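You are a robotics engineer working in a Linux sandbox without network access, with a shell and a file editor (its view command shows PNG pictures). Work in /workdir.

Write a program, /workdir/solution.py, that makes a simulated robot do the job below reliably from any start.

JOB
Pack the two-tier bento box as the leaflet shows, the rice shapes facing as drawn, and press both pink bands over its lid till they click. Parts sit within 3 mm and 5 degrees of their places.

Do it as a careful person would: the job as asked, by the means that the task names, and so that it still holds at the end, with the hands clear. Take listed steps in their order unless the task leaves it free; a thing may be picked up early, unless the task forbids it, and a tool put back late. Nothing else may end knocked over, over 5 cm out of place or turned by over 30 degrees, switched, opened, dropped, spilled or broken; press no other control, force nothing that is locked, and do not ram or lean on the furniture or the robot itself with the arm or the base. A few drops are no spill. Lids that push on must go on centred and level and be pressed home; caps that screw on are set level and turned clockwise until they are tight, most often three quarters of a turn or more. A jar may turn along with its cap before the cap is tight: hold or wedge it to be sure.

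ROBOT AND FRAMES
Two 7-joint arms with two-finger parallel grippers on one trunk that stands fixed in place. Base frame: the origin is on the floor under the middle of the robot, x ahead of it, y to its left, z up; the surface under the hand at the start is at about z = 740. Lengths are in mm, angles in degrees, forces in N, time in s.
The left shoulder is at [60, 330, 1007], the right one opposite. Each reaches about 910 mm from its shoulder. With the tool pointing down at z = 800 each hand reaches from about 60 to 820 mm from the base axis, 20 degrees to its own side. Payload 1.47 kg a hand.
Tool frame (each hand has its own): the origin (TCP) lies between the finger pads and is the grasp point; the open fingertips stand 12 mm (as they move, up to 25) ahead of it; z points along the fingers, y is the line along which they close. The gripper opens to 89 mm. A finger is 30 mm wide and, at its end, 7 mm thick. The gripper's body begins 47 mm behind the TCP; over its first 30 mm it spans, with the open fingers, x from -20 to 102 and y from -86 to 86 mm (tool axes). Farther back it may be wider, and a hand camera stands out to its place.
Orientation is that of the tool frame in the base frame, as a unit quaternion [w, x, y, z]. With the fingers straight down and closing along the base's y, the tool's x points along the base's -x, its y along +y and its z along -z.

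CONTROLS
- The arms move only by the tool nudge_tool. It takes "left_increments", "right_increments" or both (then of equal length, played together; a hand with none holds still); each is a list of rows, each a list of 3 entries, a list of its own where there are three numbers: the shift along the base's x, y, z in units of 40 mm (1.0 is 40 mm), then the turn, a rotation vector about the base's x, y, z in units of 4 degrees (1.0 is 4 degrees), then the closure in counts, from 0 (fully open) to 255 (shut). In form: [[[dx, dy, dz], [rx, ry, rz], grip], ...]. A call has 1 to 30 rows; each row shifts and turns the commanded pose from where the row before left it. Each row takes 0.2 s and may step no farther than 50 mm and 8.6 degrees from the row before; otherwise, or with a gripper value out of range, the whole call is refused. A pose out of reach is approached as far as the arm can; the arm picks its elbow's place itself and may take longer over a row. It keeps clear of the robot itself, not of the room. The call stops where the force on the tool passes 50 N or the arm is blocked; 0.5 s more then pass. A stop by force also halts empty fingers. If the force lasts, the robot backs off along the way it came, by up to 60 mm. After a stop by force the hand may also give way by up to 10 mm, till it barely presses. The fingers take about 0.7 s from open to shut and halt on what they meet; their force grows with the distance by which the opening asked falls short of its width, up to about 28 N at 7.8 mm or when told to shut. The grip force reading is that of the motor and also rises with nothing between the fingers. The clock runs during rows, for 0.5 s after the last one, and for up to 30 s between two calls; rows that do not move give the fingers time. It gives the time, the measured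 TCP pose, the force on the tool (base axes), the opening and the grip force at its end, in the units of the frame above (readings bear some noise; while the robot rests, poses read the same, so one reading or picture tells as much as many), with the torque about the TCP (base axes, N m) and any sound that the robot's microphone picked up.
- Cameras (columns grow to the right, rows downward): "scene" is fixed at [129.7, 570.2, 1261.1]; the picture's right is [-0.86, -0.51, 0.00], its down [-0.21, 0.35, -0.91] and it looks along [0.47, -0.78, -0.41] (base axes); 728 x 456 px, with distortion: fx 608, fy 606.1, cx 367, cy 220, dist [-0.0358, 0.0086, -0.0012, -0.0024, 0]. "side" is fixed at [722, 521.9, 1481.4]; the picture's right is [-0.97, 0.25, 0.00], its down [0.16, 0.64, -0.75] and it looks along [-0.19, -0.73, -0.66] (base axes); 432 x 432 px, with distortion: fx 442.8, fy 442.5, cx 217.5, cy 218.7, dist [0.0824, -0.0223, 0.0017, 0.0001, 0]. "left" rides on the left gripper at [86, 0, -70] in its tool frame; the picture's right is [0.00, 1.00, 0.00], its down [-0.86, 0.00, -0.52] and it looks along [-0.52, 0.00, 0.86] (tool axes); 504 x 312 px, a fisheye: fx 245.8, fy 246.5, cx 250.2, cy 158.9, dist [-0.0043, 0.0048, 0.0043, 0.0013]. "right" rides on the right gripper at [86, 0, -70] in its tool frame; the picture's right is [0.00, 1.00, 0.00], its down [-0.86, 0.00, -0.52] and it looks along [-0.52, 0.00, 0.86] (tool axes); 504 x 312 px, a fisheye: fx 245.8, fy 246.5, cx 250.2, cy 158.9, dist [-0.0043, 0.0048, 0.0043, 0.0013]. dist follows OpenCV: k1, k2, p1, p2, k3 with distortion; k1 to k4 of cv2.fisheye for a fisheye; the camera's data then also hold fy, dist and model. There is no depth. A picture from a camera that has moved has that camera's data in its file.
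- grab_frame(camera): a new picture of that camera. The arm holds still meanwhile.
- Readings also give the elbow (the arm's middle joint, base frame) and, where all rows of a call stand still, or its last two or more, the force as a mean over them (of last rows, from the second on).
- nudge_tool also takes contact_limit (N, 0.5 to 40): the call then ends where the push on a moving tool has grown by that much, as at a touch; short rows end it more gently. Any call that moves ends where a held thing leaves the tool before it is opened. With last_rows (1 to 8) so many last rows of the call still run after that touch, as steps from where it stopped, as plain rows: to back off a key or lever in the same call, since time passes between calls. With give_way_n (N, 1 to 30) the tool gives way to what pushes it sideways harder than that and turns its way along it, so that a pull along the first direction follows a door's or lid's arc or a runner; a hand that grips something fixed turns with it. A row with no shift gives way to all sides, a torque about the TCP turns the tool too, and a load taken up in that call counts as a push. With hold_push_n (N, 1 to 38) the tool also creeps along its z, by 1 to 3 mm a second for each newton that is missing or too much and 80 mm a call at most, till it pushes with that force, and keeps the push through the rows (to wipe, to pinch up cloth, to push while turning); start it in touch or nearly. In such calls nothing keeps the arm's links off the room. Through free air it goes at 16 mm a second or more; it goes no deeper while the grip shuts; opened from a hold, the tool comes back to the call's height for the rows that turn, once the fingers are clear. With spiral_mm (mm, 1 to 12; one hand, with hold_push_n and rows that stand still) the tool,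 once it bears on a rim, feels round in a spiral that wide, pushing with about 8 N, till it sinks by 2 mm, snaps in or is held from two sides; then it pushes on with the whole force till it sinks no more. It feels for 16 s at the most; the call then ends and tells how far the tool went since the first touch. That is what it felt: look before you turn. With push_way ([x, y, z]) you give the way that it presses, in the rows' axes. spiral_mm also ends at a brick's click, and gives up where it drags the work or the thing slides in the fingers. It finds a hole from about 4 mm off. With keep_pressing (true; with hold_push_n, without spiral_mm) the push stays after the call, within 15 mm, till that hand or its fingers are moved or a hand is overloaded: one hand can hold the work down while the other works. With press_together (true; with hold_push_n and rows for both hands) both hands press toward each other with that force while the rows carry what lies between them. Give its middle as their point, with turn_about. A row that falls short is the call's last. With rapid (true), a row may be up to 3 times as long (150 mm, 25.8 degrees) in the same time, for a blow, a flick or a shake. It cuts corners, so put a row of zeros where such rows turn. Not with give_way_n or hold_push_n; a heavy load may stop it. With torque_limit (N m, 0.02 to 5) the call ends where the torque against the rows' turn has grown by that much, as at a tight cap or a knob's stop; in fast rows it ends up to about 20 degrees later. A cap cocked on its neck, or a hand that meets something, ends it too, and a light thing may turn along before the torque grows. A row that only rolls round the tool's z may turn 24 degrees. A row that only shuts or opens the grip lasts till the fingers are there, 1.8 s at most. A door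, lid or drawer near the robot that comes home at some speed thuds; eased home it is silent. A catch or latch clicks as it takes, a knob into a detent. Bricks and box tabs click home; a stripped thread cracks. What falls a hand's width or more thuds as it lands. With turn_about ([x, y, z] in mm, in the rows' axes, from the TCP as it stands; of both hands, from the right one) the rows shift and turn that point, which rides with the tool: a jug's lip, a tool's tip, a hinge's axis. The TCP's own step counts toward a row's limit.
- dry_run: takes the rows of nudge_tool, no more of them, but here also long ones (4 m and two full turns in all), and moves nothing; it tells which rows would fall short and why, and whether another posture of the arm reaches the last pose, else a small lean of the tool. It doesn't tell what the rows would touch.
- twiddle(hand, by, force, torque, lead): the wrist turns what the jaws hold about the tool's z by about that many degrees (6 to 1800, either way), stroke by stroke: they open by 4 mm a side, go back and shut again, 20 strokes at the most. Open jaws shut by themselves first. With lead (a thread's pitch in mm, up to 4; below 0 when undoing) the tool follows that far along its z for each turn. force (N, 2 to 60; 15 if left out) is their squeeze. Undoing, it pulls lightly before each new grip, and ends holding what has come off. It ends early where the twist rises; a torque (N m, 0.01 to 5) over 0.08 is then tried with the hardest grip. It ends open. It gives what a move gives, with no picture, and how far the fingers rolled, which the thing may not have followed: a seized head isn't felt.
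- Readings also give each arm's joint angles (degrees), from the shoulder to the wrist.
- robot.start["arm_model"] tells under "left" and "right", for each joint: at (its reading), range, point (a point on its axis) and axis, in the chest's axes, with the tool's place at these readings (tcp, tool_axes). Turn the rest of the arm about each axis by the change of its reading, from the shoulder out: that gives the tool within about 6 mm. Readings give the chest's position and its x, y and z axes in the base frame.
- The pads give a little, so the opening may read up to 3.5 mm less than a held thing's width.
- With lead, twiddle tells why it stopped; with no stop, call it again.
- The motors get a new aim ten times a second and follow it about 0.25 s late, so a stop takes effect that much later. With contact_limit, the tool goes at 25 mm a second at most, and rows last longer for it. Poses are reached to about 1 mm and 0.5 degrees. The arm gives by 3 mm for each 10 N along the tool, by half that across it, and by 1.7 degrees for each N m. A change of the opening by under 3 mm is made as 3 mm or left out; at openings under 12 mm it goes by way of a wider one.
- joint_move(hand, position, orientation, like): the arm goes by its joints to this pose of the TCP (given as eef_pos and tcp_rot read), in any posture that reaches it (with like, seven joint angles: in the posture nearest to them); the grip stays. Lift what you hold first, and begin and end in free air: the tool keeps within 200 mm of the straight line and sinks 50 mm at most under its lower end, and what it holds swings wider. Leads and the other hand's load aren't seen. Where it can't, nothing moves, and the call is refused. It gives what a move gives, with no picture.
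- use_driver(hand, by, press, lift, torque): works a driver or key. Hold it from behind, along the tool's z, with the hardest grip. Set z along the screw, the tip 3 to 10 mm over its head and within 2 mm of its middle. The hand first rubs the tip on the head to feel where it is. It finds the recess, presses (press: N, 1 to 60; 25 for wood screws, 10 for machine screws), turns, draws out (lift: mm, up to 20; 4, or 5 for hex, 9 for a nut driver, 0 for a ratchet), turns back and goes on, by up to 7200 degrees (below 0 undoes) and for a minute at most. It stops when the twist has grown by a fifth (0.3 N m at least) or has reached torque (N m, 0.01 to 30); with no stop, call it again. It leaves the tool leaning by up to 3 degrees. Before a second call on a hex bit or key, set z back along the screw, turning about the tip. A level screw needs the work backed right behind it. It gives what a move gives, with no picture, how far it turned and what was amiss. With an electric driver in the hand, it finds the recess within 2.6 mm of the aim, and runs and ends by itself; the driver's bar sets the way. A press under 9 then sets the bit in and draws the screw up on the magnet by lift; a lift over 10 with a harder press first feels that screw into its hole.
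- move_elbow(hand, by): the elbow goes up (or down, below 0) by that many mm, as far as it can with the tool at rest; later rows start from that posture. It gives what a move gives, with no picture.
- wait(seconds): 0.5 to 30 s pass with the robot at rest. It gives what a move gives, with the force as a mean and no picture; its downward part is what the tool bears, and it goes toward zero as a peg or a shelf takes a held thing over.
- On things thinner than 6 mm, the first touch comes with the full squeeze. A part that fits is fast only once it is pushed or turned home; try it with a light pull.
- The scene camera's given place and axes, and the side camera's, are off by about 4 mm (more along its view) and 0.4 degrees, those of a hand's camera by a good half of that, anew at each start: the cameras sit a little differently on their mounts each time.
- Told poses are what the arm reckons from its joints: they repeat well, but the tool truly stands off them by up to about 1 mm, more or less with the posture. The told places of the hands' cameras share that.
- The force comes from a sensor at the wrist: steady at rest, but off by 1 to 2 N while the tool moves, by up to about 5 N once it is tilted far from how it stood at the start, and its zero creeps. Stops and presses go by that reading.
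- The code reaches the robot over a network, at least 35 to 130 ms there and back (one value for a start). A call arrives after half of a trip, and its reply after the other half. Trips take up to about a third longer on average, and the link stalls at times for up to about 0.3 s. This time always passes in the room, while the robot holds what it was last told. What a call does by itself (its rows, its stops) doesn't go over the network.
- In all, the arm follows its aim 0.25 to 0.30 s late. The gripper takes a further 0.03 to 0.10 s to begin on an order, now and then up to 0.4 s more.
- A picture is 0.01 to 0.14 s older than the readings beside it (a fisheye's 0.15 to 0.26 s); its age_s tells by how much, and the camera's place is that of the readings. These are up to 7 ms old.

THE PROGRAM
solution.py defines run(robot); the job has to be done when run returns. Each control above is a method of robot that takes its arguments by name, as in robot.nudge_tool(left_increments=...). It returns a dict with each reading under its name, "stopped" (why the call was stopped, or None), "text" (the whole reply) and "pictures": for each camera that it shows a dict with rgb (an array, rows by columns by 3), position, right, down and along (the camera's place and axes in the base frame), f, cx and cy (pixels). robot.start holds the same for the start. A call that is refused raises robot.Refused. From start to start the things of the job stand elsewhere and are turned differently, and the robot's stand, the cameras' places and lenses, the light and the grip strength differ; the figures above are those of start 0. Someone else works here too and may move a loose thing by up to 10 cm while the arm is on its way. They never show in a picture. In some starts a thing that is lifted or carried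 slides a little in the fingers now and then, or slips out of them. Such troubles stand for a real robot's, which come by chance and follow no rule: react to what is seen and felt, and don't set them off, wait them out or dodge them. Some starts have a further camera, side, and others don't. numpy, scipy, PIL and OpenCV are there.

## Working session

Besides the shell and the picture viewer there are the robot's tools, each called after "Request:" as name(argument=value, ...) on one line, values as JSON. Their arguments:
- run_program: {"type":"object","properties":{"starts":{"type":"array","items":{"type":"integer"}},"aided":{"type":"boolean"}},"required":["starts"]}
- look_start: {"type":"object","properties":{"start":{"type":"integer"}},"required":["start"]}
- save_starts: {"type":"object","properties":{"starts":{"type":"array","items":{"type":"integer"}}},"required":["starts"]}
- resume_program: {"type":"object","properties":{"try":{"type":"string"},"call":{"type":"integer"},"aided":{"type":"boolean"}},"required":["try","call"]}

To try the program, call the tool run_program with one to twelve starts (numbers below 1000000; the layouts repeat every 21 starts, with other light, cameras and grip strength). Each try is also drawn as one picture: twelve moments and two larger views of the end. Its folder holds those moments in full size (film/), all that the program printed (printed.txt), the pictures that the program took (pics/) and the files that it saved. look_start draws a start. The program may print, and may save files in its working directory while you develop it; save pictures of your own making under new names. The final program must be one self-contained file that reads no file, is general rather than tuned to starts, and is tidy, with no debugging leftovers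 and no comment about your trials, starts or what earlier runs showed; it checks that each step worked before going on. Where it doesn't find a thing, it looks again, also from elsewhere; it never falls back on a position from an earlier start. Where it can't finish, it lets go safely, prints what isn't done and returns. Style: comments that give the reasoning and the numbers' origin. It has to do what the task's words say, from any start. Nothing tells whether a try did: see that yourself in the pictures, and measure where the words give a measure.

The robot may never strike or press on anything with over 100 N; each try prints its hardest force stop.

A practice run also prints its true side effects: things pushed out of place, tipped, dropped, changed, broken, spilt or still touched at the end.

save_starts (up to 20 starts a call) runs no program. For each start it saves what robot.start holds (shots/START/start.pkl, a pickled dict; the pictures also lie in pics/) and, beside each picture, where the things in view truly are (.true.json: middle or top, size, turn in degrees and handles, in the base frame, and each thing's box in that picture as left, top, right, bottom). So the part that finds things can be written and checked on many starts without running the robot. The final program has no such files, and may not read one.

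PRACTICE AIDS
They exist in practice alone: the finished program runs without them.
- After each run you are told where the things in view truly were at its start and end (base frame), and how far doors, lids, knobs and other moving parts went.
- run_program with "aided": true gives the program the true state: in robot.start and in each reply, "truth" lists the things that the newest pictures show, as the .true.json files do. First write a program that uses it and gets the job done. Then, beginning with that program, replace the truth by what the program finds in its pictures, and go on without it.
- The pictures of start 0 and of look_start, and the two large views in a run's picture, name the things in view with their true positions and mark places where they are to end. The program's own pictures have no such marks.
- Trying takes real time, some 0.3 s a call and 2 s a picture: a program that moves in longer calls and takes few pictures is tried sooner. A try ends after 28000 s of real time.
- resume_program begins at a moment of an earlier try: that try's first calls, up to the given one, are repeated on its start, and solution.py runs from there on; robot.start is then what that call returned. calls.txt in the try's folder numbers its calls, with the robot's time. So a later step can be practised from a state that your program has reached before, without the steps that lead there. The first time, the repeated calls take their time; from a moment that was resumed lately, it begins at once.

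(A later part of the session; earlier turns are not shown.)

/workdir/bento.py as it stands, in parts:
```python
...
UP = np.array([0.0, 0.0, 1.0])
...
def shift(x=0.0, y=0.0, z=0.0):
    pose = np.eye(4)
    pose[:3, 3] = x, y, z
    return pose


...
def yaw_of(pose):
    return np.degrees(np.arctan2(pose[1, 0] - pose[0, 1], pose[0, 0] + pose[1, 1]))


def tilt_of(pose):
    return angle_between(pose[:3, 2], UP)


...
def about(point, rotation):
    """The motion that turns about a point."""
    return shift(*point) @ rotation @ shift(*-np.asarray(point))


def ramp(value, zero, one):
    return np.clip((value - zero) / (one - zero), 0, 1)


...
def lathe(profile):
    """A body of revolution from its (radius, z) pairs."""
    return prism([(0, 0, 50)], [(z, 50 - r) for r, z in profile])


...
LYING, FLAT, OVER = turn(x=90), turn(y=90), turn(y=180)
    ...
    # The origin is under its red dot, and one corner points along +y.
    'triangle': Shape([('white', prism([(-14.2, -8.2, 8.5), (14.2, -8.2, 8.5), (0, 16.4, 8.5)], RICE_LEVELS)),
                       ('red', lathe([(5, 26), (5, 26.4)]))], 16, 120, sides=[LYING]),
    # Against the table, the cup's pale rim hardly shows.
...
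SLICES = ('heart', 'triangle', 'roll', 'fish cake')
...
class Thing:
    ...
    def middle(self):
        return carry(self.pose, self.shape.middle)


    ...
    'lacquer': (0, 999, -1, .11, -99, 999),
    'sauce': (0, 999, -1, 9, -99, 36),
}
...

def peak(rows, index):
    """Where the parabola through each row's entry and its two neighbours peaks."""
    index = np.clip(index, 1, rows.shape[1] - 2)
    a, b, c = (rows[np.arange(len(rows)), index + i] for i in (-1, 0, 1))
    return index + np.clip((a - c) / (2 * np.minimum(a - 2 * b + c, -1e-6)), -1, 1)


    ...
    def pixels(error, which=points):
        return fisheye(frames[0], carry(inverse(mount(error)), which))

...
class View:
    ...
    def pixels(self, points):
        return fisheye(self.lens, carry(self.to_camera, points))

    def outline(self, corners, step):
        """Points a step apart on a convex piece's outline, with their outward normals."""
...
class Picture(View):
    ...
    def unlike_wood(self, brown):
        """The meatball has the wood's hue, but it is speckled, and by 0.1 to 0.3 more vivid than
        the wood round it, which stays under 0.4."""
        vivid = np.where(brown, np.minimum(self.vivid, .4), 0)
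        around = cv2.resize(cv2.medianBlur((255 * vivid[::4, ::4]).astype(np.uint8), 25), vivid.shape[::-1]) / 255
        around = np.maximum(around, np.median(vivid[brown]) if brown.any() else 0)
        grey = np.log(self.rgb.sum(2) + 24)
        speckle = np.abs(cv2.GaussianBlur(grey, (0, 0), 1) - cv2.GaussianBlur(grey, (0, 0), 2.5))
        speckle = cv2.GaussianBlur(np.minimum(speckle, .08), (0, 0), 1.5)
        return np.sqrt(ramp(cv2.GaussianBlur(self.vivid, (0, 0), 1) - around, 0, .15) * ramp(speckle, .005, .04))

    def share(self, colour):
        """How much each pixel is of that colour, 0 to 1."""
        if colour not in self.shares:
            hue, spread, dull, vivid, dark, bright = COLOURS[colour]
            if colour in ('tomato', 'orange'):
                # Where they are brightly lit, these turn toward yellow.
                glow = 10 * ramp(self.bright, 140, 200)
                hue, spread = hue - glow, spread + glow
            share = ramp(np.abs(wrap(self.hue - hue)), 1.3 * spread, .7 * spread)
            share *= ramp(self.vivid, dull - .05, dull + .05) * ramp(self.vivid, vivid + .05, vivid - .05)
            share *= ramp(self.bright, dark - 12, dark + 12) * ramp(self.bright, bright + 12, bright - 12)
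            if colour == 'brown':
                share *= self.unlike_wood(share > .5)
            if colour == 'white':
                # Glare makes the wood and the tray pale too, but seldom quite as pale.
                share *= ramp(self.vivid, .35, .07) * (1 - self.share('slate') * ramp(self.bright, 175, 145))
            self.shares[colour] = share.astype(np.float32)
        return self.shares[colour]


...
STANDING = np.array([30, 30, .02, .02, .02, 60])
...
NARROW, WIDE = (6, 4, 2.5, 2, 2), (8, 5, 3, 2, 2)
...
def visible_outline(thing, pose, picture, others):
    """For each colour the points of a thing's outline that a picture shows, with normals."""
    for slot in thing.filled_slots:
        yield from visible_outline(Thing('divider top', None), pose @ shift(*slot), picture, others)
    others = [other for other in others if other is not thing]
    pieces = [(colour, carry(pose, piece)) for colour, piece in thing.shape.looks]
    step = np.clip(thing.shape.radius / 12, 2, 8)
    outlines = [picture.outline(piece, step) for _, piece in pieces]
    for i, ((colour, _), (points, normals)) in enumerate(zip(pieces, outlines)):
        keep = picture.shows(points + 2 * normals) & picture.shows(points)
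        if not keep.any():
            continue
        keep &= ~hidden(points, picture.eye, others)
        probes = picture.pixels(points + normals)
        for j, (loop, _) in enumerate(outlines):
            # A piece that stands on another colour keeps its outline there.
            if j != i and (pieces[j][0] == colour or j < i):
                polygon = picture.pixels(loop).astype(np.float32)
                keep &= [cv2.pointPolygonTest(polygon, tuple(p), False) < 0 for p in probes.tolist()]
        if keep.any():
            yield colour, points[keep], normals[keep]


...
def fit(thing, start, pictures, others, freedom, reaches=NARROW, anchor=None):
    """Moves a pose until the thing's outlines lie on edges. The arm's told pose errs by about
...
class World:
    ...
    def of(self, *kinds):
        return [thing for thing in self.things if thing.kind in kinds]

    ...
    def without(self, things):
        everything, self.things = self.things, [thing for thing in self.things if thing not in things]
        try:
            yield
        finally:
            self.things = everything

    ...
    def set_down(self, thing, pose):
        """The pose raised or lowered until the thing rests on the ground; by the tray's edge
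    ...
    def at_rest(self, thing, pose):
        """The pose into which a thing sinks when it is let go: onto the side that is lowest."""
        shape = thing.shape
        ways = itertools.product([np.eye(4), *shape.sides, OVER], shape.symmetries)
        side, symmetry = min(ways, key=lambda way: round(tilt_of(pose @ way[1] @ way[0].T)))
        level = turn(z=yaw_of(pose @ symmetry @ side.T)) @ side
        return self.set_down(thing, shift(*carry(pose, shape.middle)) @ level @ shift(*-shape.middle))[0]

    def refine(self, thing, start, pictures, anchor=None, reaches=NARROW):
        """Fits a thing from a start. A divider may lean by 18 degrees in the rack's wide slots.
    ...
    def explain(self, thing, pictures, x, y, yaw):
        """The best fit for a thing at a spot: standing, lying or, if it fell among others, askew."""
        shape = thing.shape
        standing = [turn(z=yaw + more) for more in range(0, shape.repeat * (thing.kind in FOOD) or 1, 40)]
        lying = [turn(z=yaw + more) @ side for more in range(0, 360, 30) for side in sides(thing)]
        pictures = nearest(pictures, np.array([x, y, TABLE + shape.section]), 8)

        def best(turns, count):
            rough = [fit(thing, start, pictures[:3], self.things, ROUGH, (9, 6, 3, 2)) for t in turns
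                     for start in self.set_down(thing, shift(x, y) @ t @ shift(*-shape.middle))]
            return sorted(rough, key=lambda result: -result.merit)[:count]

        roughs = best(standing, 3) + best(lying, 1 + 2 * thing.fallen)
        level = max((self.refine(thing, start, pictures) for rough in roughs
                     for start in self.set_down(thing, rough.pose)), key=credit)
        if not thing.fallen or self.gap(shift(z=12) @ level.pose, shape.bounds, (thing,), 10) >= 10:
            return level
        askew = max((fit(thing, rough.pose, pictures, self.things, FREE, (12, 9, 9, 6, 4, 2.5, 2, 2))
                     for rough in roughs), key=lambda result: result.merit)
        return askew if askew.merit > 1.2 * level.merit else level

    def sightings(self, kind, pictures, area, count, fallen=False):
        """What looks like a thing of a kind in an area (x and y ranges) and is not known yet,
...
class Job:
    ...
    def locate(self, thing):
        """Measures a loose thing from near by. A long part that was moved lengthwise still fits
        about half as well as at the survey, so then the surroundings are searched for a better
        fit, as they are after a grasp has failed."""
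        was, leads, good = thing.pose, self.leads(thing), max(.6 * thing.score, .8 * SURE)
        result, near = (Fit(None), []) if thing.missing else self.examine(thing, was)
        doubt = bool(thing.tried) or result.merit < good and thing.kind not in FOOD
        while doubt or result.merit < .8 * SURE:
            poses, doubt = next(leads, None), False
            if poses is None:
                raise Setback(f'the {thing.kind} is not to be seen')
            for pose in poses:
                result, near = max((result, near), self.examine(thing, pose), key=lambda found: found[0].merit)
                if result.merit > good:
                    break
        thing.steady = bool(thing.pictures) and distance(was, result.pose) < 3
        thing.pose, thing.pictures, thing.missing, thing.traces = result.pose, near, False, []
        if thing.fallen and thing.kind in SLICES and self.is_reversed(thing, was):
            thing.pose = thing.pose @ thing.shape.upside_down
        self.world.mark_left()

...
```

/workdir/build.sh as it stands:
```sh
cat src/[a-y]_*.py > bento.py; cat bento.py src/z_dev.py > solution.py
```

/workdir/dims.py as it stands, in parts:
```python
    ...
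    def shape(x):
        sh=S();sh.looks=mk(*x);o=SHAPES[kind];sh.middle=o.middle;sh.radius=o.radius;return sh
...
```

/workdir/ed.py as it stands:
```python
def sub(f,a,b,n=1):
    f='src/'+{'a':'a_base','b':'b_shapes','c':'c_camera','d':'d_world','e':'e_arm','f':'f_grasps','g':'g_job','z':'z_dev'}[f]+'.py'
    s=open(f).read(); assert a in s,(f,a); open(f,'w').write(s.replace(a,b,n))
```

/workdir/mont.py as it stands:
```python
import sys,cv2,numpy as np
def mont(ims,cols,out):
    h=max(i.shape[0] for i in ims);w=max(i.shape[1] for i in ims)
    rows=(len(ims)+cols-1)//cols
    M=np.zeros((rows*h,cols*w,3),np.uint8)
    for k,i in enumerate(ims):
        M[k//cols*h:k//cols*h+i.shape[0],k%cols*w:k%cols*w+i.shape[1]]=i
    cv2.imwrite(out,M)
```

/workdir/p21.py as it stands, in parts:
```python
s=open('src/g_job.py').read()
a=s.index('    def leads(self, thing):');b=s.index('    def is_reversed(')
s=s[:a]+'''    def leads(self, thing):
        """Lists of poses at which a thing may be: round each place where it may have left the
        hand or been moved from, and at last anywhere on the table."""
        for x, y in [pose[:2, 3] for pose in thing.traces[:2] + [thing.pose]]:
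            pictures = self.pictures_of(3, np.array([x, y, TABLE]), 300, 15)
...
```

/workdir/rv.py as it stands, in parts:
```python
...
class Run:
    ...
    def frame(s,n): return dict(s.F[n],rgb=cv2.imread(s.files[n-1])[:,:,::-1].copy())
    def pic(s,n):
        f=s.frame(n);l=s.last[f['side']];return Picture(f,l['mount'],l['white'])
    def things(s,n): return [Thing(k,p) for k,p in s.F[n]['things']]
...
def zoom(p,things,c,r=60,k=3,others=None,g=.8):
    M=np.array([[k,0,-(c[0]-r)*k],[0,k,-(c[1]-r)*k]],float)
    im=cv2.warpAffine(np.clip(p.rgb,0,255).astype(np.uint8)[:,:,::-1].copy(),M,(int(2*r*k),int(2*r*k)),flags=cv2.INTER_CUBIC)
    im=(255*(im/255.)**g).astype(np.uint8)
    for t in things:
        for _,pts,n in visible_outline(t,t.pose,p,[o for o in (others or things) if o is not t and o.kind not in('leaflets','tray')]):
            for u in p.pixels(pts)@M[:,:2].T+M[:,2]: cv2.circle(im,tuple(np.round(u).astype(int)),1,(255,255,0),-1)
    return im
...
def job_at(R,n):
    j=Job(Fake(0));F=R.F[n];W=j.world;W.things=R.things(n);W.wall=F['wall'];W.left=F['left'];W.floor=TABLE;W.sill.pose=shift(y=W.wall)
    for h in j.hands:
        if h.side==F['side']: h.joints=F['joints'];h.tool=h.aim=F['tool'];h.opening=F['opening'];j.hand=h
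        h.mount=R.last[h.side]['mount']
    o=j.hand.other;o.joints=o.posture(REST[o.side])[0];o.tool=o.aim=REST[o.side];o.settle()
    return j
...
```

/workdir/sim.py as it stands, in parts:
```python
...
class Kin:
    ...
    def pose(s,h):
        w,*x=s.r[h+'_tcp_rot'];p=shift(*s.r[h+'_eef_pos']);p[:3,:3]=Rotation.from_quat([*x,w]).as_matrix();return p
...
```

```bash
cd /workdir && cat > t31.py <<'EOF'
from rv import *
ims=[]
R=Run('045_44')
for n in (165,166,167,168,169,170,171):
    T=R.things(n);t=[t for t in T if t.kind=='pot'][0];p=R.pic(n);im=zoom(p,[t],p.pixels(t.middle[None])[0],60,1.5,T);cv2.putText(im,str(n),(2,14),0,.5,(0,255,255),1);ims.append(im)
mont(ims,7,'v/a.png');A=cv2.imread('v/a.png');ims=[]
for run,ns in(('045_44',(170,172,173)),('045_42',(193,194,195))):
    R=Run(run)
    for n in ns: im=cv2.resize(R.frame(n)['rgb'][:,:,::-1],(420,260));cv2.putText(im,str(n),(2,14),0,.5,(0,255,255),1);ims.append(im)
mont(ims,3,'v/a.png');cv2.imwrite('v/a.png',np.vstack([A,cv2.imread('v/a.png')]))
EOF
OMP_NUM_THREADS=1 python t31.py
```

```text
(no output)
```

View /workdir/v/a.png

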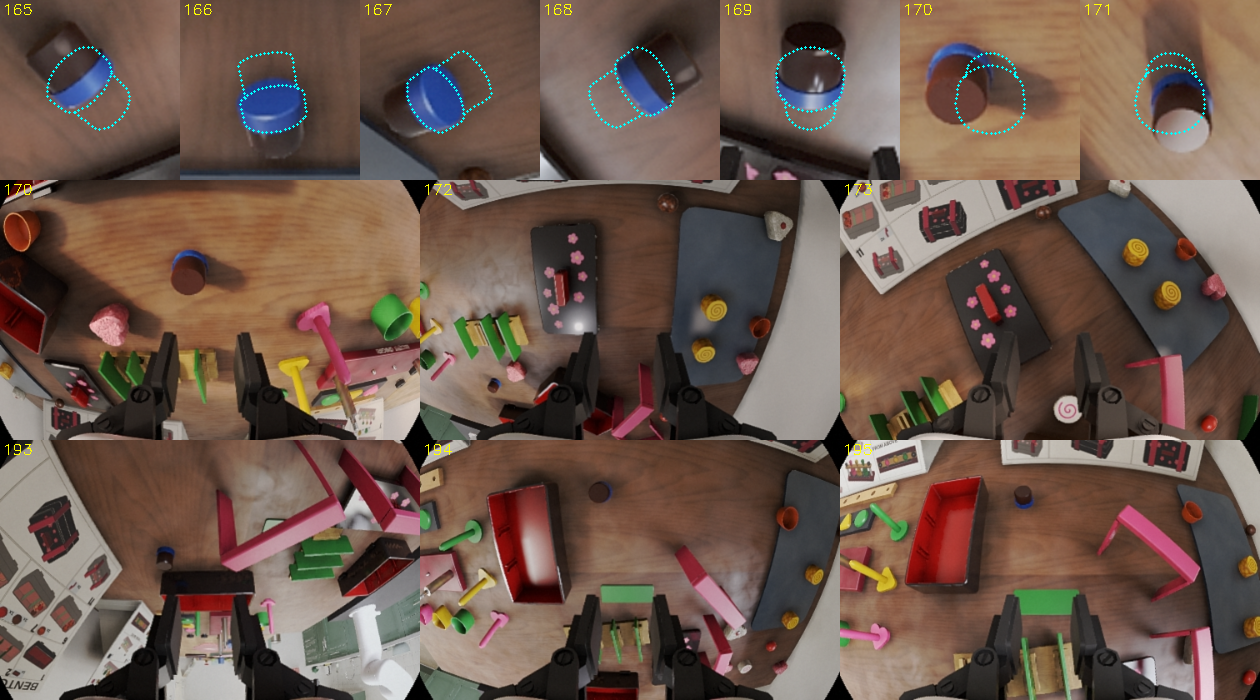

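```bash
cd /workdir && cp bento.py bento_old.py && cat > p25.py <<'EOF'
from ed import sub
sub('c',"""            # A piece that stands on another colour keeps its outline there.
            if j != i and (pieces[j][0] == colour or j < i):""","""            # A piece in front of another colour keeps its outline there.
            if j != i and (pieces[j][0] == colour or depths[j] < depths[i]):""")
sub('c',"""    outlines = [picture.outline(piece, step) for _, piece in pieces]
""","""    outlines = [picture.outline(piece, step) for _, piece in pieces]
    depths = [np.linalg.norm(piece.mean(0) - picture.eye) for _, piece in pieces]
""")
sub('b',"""RICE_LEVELS)),
                       ('red', lathe([(5, 26), (5, 26.4)]))], 16, 120, sides=[LYING]),""","""RICE_LEVELS))],
                      16, 120, sides=[LYING]),""")
sub('c',"'sauce': (0, 999, -1, 9, -99, 36),","'sauce': (-20, 60, -1, 9, -99, 999),")
sub('c',"""        vivid = np.where(brown, np.minimum(self.vivid, .4), 0)
        around = cv2.resize(cv2.medianBlur((255 * vivid[::4, ::4]).astype(np.uint8), 25), vivid.shape[::-1]) / 255
        around = np.maximum(around, np.median(vivid[brown]) if brown.any() else 0)
""","""        vivid = np.where(brown, np.minimum(self.vivid, .4), 0)
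        around = np.maximum(surroundings(255 * vivid) / 255, np.median(vivid[brown]) if brown.any() else 0)
""")
sub('c',"""            if colour == 'white':""","""            if colour == 'sauce':
                # It shows at most 0.7 of the brightness of what it stands on.
                share *= ramp(self.bright / (surroundings(self.bright) + 1.0), .92, .72)
            if colour == 'white':""")
sub('c',"""def peak(""",'''def surroundings(image):
    """The median of the 100 px round each pixel, for values up to 255."""
    return cv2.resize(cv2.medianBlur(np.minimum(image[::4, ::4], 255).astype(np.uint8), 25), image.shape[::-1])


def peak(''')
sub('d',"""        level = max((self.refine(thing, start, pictures) for rough in roughs
                     for start in self.set_down(thing, rough.pose)), key=credit)
""","""        starts = [start for rough in roughs for start in self.set_down(thing, rough.pose)]
        # The pot's gay cap leads the fit, and its dull body may lie on either side of that.
        if thing.kind == 'pot':
            starts += [self.at_rest(thing, start @ about(23 * UP, OVER)) for start in starts if tilt_of(start) > 50]
        level = max((self.refine(thing, start, pictures) for start in starts), key=credit)
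""")
sub('g',"""        if thing.fallen and thing.kind in SLICES and self.is_reversed""","""        thing.fallen |= tilt_of(thing.pose) > 50
        if thing.fallen and thing.kind in SLICES and self.is_reversed""")
EOF
python p25.py; sh build.sh; cat > t32.py <<'EOF'
from rv import *
def show(r): return f"{r.pose[:3,3]} z{r.pose[:3,2]} t{tilt_of(r.pose):.0f} m{r.merit:.2f} o{r.outlined:.2f}"
def ex(run,ns,fallen,kind='pot'):
    R=Run(run);j=job_at(R,ns[-1]);t=j.world.of(kind)[0];t.fallen=fallen
    print(run,ns,show(j.world.explain(t,[R.pic(n) for n in ns],*t.middle[:2],yaw_of(t.pose))))
def se(run,ns,place,within,kind='pot'):
    R=Run(run);j=job_at(R,ns[-1]);t=j.world.of(kind)[0];t.fallen=True
    area=[(max(l,a-within),min(h,a+within)) for (l,h),a in zip(j.world.area(),place)]
    with j.world.without([t]): print(run,ns,*[f'{s.middle} t{tilt_of(s.pose):.0f} {s.score:.2f}' for s in j.world.sightings(kind,[R.pic(n) for n in ns],area,4,True)])
if __name__=='__main__':
    ex('045_44',(165,166),False);ex('045_44',(165,166,167,168),False);ex('045_44',(170,171),True)
    se('045_44',range(175,178),(480,44),150);se('045_44',range(180,192),(480,44),1000);se('045_42',range(193,196),(700,-100),150)
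EOF
OMP_NUM_THREADS=1 python t32.py
```

```text
045_44 (165, 166) [ 737.7 -333.1  752.1] z[-0.1  1.   0.1] t82 m0.34 o0.51
045_44 (165, 166, 167, 168) [ 737.4 -333.   752.1] z[-0.1  1.   0.1] t82 m0.36 o0.54
045_44 (170, 171) [474.8  19.7 752.1] z[0.2 1.  0.1] t82 m0.06 o0.24
045_44 range(175, 178) [476.2  28.5 754. ] t82 0.12
045_44 range(180, 192) [540.3 -21.6 754. ] t82 0.07 [540.3 -21.6 754. ] t82 0.07 [540.3 -21.7 754. ] t82 0.07
045_42 range(193, 196) [764.4 -61.8 754. ] t82 0.11
```

```bash
cd /workdir && cat > t33.py <<'EOF'
from t32 import *
ims=[]
for run,ns,xy in (('045_44',(170,171),(475,30)),('045_44',(175,176,177),(475,30)),('045_42',(193,194,195),(764,-62))):
    R=Run(run);j=job_at(R,ns[-1]);t=j.world.of('pot')[0];P=[R.pic(n) for n in ns]
    r=max((fit(t,shift(xy[0]+a,xy[1]+b,768)@OVER,P,[],STANDING,WIDE) for a in(-6,0,6) for b in(-6,0,6)),key=lambda r:r.outlined);print(show(r),r.edges);t.pose=r.pose
    for p in P[:2]:
        c=p.pixels(t.middle[None])[0];ims.append(zoom(p,[t],c,40,2.5))
mont(ims,6,'v/a.png')
EOF
OMP_NUM_THREADS=1 python t33.py
```

```text
[477.4  33.4 768. ] z[-0.  0. -1.] t180 m0.24 o0.51 0.32761457731880395
[477.4  32.3 768. ] z[ 0.  0. -1.] t180 m0.36 o0.67 0.4956337465006683
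[766.  -62.3 768. ] z[ 0.  0. -1.] t180 m0.28 o0.63 0.4404895002047435
```

View /workdir/v/a.png

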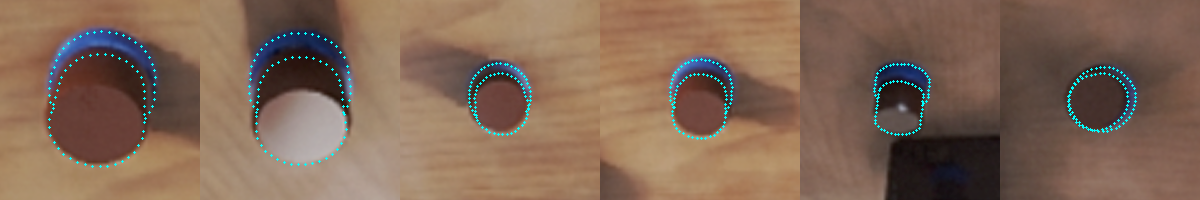

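```bash
cd /workdir && wc src/*.py && cat t32.py
```

```text
    93    346   2539 src/a_base.py
   177   1257   8895 src/b_shapes.py
   386   2870  21247 src/c_camera.py
   332   2497  19876 src/d_world.py
   406   2810  21668 src/e_arm.py
   224   1994  13042 src/f_grasps.py
   610   3839  32695 src/g_job.py
   120    463   7563 src/z_dev.py
  2348  16076 127525 total
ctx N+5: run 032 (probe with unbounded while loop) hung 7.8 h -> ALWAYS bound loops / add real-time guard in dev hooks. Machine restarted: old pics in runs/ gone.
runs 033/034: joint_move never refuses empty-handed (but near q6~-13 may land 45deg from like); LOADED it refuses load tilt >~60deg per move or passing wrist singularity (q6=-13,|q5|=90). Dividers lean 18deg in rack. 
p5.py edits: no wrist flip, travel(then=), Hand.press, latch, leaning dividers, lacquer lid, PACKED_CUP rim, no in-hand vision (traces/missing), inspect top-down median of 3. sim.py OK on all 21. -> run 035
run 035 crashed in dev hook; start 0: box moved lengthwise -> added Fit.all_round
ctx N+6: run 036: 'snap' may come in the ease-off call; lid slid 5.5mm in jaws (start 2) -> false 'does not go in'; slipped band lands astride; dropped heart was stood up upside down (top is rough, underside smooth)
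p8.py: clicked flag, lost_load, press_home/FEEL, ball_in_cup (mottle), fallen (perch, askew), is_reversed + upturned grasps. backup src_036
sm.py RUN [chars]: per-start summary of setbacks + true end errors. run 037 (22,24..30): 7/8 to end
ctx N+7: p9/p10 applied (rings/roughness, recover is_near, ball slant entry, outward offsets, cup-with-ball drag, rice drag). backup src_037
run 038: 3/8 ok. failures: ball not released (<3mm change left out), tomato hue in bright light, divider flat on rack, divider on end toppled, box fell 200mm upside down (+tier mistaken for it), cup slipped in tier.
from rv import *
def show(r): return f"{r.pose[:3,3]} z{r.pose[:3,2]} t{tilt_of(r.pose):.0f} m{r.merit:.2f} o{r.outlined:.2f}"
def ex(run,ns,fallen,kind='pot'):
    R=Run(run);j=job_at(R,ns[-1]);t=j.world.of(kind)[0];t.fallen=fallen
    print(run,ns,show(j.world.explain(t,[R.pic(n) for n in ns],*t.middle[:2],yaw_of(t.pose))))
def se(run,ns,place,within,kind='pot'):
    R=Run(run);j=job_at(R,ns[-1]);t=j.world.of(kind)[0];t.fallen=True
    area=[(max(l,a-within),min(h,a+within)) for (l,h),a in zip(j.world.area(),place)]
    with j.world.without([t]): print(run,ns,*[f'{s.middle} t{tilt_of(s.pose):.0f} {s.score:.2f}' for s in j.world.sightings(kind,[R.pic(n) for n in ns],area,4,True)])
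if __name__=='__main__':
    ex('045_44',(165,166),False);ex('045_44',(165,166,167,168),False);ex('045_44',(170,171),True)
    se('045_44',range(175,178),(480,44),150);se('045_44',range(180,192),(480,44),1000);se('045_42',range(193,196),(700,-100),150)
```

```bash
cd /workdir && cat src/a_base.py src/b_shapes.py
```

```text
"""Packs the two-tier bento box as its leaflet shows.

The hand cameras survey the table and every part is fitted to its outline in the pictures. The
box is carried to a clear place that both arms reach. Each part is then fetched with a grasp that
is planned round its neighbours, set down on the way where it has to be gripped otherwise, put in
its place, measured there and corrected if need be. Lengths are in mm, angles in degrees, forces
in N; a pose is a 4 x 4 matrix in the base frame unless its name says otherwise.
"""
import itertools
from collections import namedtuple
from contextlib import contextmanager
from functools import lru_cache

import cv2
import numpy as np
from scipy import ndimage
from scipy.optimize import least_squares
from scipy.sparse.csgraph import dijkstra
from scipy.spatial import ConvexHull, cKDTree
from scipy.spatial.transform import Rotation

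TABLE = 740.0
UP = np.array([0.0, 0.0, 1.0])


class Setback(Exception):
    """A step did not work out; the job looks again and has another go."""


# ---------------------------------------------------------------------------------------- poses

def shift(x=0.0, y=0.0, z=0.0):
    pose = np.eye(4)
    pose[:3, 3] = x, y, z
    return pose


def turn(x=0.0, y=0.0, z=0.0):
    """The pose of a rotation vector."""
    pose = np.eye(4)
    pose[:3, :3] = cv2.Rodrigues(np.radians([x, y, z], dtype=float))[0]
    return pose


def inverse(pose):
    return np.linalg.inv(pose)


def carry(pose, points):
    return points @ pose[:3, :3].T + pose[:3, 3]


def unit(vectors):
    return vectors / np.maximum(np.linalg.norm(vectors, axis=-1, keepdims=True), 1e-9)


def rotation_between(a, b):
    """The rotation vector, in base axes, that turns pose a into pose b."""
    return Rotation.from_matrix(b[:3, :3] @ a[:3, :3].T).as_rotvec(degrees=True)


def angle_between(a, b):
    return np.degrees(np.arccos(np.clip(unit(a) @ unit(b), -1, 1)))


def distance(a, b):
    return np.linalg.norm(a[:3, 3] - b[:3, 3])


def yaw_of(pose):
    return np.degrees(np.arctan2(pose[1, 0] - pose[0, 1], pose[0, 0] + pose[1, 1]))


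def tilt_of(pose):
    return angle_between(pose[:3, 2], UP)


def wrap(angle, period=360):
    return (angle + period / 2) % period - period / 2


def about(point, rotation):
    """The motion that turns about a point."""
    return shift(*point) @ rotation @ shift(*-np.asarray(point))


def ramp(value, zero, one):
    return np.clip((value - zero) / (one - zero), 0, 1)


# Fingers straight down, closing along y.
DOWN = turn(y=180)


# --------------------------------------------------------------------------------------- shapes
# Each part is a few convex pieces, with its origin in the middle of its foot. The sizes were
# measured on the parts with the hand cameras and the jaws.

def prism(circles, levels):
    """Corners of the hull of circles (x, y, radius), at levels (z, how far drawn in)."""
    angles = np.radians(np.arange(0, 360, 11.25))
    points = np.array([(x + max(r - inset, 0) * np.cos(a), y + max(r - inset, 0) * np.sin(a), z)
                       for x, y, r in circles for z, inset in levels for a in angles])
    flat = len(levels) == 1
    return points[ConvexHull(points[:, :2] if flat else points).vertices]


def slab(half_x, half_y, heights, round_by=0.0, x=0.0, y=0.0):
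    corners = [(x + i * (half_x - round_by), y + j * (half_y - round_by), round_by)
               for i in (-1, 1) for j in (-1, 1)]
    return prism(corners, [(z, 0) for z in heights])


def lathe(profile):
    """A body of revolution from its (radius, z) pairs."""
    return prism([(0, 0, 50)], [(z, 50 - r) for r, z in profile])


def ball(radius, middle):
    """A ball whose middle stands so high over its flat foot."""
    rise = np.linspace(np.arcsin(-middle / radius), np.pi / 2, 14)
    return lathe(zip(radius * np.cos(rise), middle + radius * np.sin(rise)))


def walls(foot, rim):
    """Floor and 4 mm walls of the box or the tier."""
    return ([slab(87, 48, (foot, foot + 4))]
            + [slab(2, 48, (foot, rim), x=85 * s) for s in (-1, 1)]
            + [slab(87, 2, (foot, rim), y=46 * s) for s in (-1, 1)])


def skin(corners, step):
    """Points about a step apart all over a convex piece."""
    points = [corners]
    for triangle in corners[ConvexHull(corners).simplices]:
        n = int(np.ptp(triangle, axis=0).max() * 1.5 / step) + 1
        i, j = np.triu_indices(n + 1)
        points.append(np.stack([i, j - i, n - j], 1) / n @ triangle)
    points = np.vstack(points)
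    return points[np.unique(np.round(points / step), axis=0, return_index=True)[1]]


LYING, FLAT, OVER = turn(x=90), turn(y=90), turn(y=180)


class Shape:
    """looks: (colour, piece) pairs whose outlines show in a picture. solids: what is in the way.
    section: the height at which the part is searched for. repeat: the turn after which it looks
    the same, 0 if it is round. sides: the turns that lay it on each side that it may fall on."""

    def __init__(self, looks, section, repeat, solids=None, sides=(), step=2.0):
        self.looks, self.section, self.repeat, self.sides = looks, section, repeat, sides
        self.solids = solids or [piece for _, piece in looks]
        self.bounds = np.array([(piece.min(0), piece.max(0)) for piece in self.solids])
        self.corners = np.vstack(self.solids)
        self.skin = np.vstack([skin(piece, step) for piece in self.solids])
        self.height = self.corners[:, 2].max()
        self.middle = np.array([0, 0, self.height / 2])
        self.radius = np.linalg.norm(self.corners[:, :2], axis=1).max()
        self.symmetries = [turn(z=yaw) for yaw in range(0, 360, repeat or 15)]
        self.upside_down = shift(z=self.height) @ OVER


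RICE_LEVELS = [(0, 2.5), (1, .7), (3, 0), (23, 0), (25.2, .8), (26.2, 2.5)]
# The leaflet leans back by 30 degrees, and others stand in line with it. The origin is its
# lower right corner.
LEAFLETS = np.array([(x, y, z) for y in (0, 900) for x, z in ((0, 0), (150, 260), (170, 0))], float)

SHAPES = {
    'leaflets': Shape([], 0, 360, [LEAFLETS], step=7),
    # The window sill, with its origin on the floor at the wall.
    'sill': Shape([], 0, 360, [slab(250, 31, (999, 1033), x=250, y=31)], step=7),
    'tray': Shape([('slate', slab(160, 87, (0, 9), 14))], 9, 180, step=4),
    'box': Shape([('red', slab(83.2, 45, (44,), 3))], 44, 180,
                 walls(0, 45) + [slab(11, 54, (1, 8), x=55 * s) for s in (-1, 1)]),
    'tier': Shape([('red', slab(83.2, 45, (50,), 3))], 50, 180, walls(6, 51) + [slab(82, 43, (0, 6))]),
    'lid': Shape([('red', slab(23.5, 6.7, (15, 36.3), 1.5)), ('lacquer', slab(87, 48, (11.5,), 6.5))], 30, 180,
                 [slab(24, 7, (14, 39)), slab(87, 48, (0, 15))]),
    'band': Shape([('pink', slab(11, 53, (92, 100)))]
                  + [('pink', slab(11, 2, (0, 92), y=51 * s)) for s in (-1, 1)], 96, 180, sides=[FLAT]),
    'divider': Shape([('green', slab(2, 43.5, (0, 33)))], 28, 180, sides=[FLAT]),
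    'divider top': Shape([('light', slab(2, 43.5, (33,)))], 33, 180, [slab(2, 43.5, (0, 33))]),
    'rack': Shape([], 0, 180, [slab(85, 32, (0, 8)), slab(85, 32, (8, 17))]),
    # Two lobes and a tip; the tip points along -y.
    'heart': Shape([('rose', prism([(10.3 * s, 8.3, 12), (0, -15.7, 4.7)], RICE_LEVELS)) for s in (-1, 1)],
                   16, 360, sides=[LYING @ turn(z=roll) for roll in (-50.6, 50.6, 180)]),
    # The origin is under its red dot, and one corner points along +y.
    'triangle': Shape([('white', prism([(-14.2, -8.2, 8.5), (14.2, -8.2, 8.5), (0, 16.4, 8.5)], RICE_LEVELS))],
                      16, 120, sides=[LYING]),
    # Against the table, the cup's pale rim hardly shows.
    'cup': Shape([('orange', lathe([(14.7, 0), (19.6, 20)]))], 15, 0, [lathe([(14.7, 0), (20.2, 20)])], [turn(x=75)]),
    'roll': Shape([('yellow', lathe([(16.5, 0), (17.6, 1.2), (17.6, 24.6), (16.5, 25.8)]))], 16, 0, sides=[LYING]),
    'pot': Shape([('blue', lathe([(14.7, 18), (14.7, 27), (13.7, 28)])), ('sauce', lathe([(12, 0), (12, 18)]))],
                 22, 0, sides=[turn(x=82)]),
    'fish cake': Shape([('white', lathe([(16, 0), (16.9, 1), (16.9, 19), (16, 20)]))], 15, 0, sides=[LYING]),
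    'tomato': Shape([('tomato', ball(12.9, 12))], 13, 0),
    'meatball': Shape([('brown', ball(13.2, 12.3))], 13, 0),
}
# Against the tier's red lining only the cup's bright rim stands out.
PACKED_CUP = Shape([('rim', lathe([(20.2, 20)]))], 20, 0, SHAPES['cup'].solids)
# A divider is also the same upside down.
SHAPES['divider'].symmetries += [shift(z=33) @ turn(x=180), shift(z=33) @ turn(y=180)]
BALLS = ('tomato', 'meatball')
# These have the same outline either way up.
SLICES = ('heart', 'triangle', 'roll', 'fish cake')
FOOD = ('cup', 'pot') + SLICES + BALLS


class Thing:
    def __init__(self, kind, pose):
        self.kind, self.shape, self.pose = kind, SHAPES[kind], pose
        self.score = 0.0
        # Pictures taken since it last moved.
        self.pictures = []
        # The carries that were begun on it where it stands.
        self.tried = []
        # How often no hand could take it.
        self.passed_over = 0
        # Whether it was found in the same place twice running.
        self.steady = False
        # Whether it has gone missing, and the poses at which it may have left the hand.
        self.missing, self.traces = False, []
        # Whether it has ever fallen, so that it may be any way up and on top of anything.
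        self.fallen = False
        # Whether it may not be down on its seat.
        self.unseated = False
        # Where dividers sit in it. They have no play, and so help to measure it.
        self.filled_slots = []
        self.skinned = None, None

    @property
    def skin(self):
        """Points all over it, and their lowest and highest coordinates."""
        if self.skinned[0] is not self.pose:
            points = carry(self.pose, self.shape.skin)
            self.skinned = self.pose, (points, points.min(0), points.max(0))
        return self.skinned[1]

    @property
    def middle(self):
        return carry(self.pose, self.shape.middle)


# ---------------------------------------------------------------------------------- the gripper

def tip_ahead(opening):
    """How far the fingertips stand ahead of the TCP: the fingers swing on 55 mm links."""
    return np.sqrt(55 ** 2 - (opening / 2 - 8.93) ** 2) - 29.94


@lru_cache(maxsize=None)
def hand_boxes(opening):
    """Low and high corners of boxes round the gripper, in the tool frame, as the other hand's
    camera shows it. The first eight are the fingers and their links."""
    pad, tip = opening / 2, tip_ahead(opening)
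    finger = [((-15.5, pad, tip - 40), (15.5, pad + 7, tip)),
              ((-8, pad, tip - 42), (8, pad + 13.2, tip - 7.5)),
              ((-15, pad, tip - 64), (15, pad + 17, tip - 40)),
              ((-8, pad, -90), (8, 55 + .36 * opening, tip - 50))]
    mirrored = [((x0, -y1, z0), (x1, -y0, z1)) for (x0, y0, z0), (x1, y1, z1) in finger]
    body = [((-25, -53, -100), (31, 53, -47)), ((-38, -55, -180), (38, 55, -100)),
            ((-40, -40, -303), (40, 40, -180)), ((-57, -17, -123), (-30, 17, -80))]
    camera = [((73, -15, -101), (112, 15, -63)), ((30, -6, -128), (85, 6, -85))]
    return np.array(finger + mirrored + body + camera)


def box_corners(boxes):
    pick = np.array(list(itertools.product((0, 1), repeat=3)))
    return boxes[:, pick, np.arange(3)]
```

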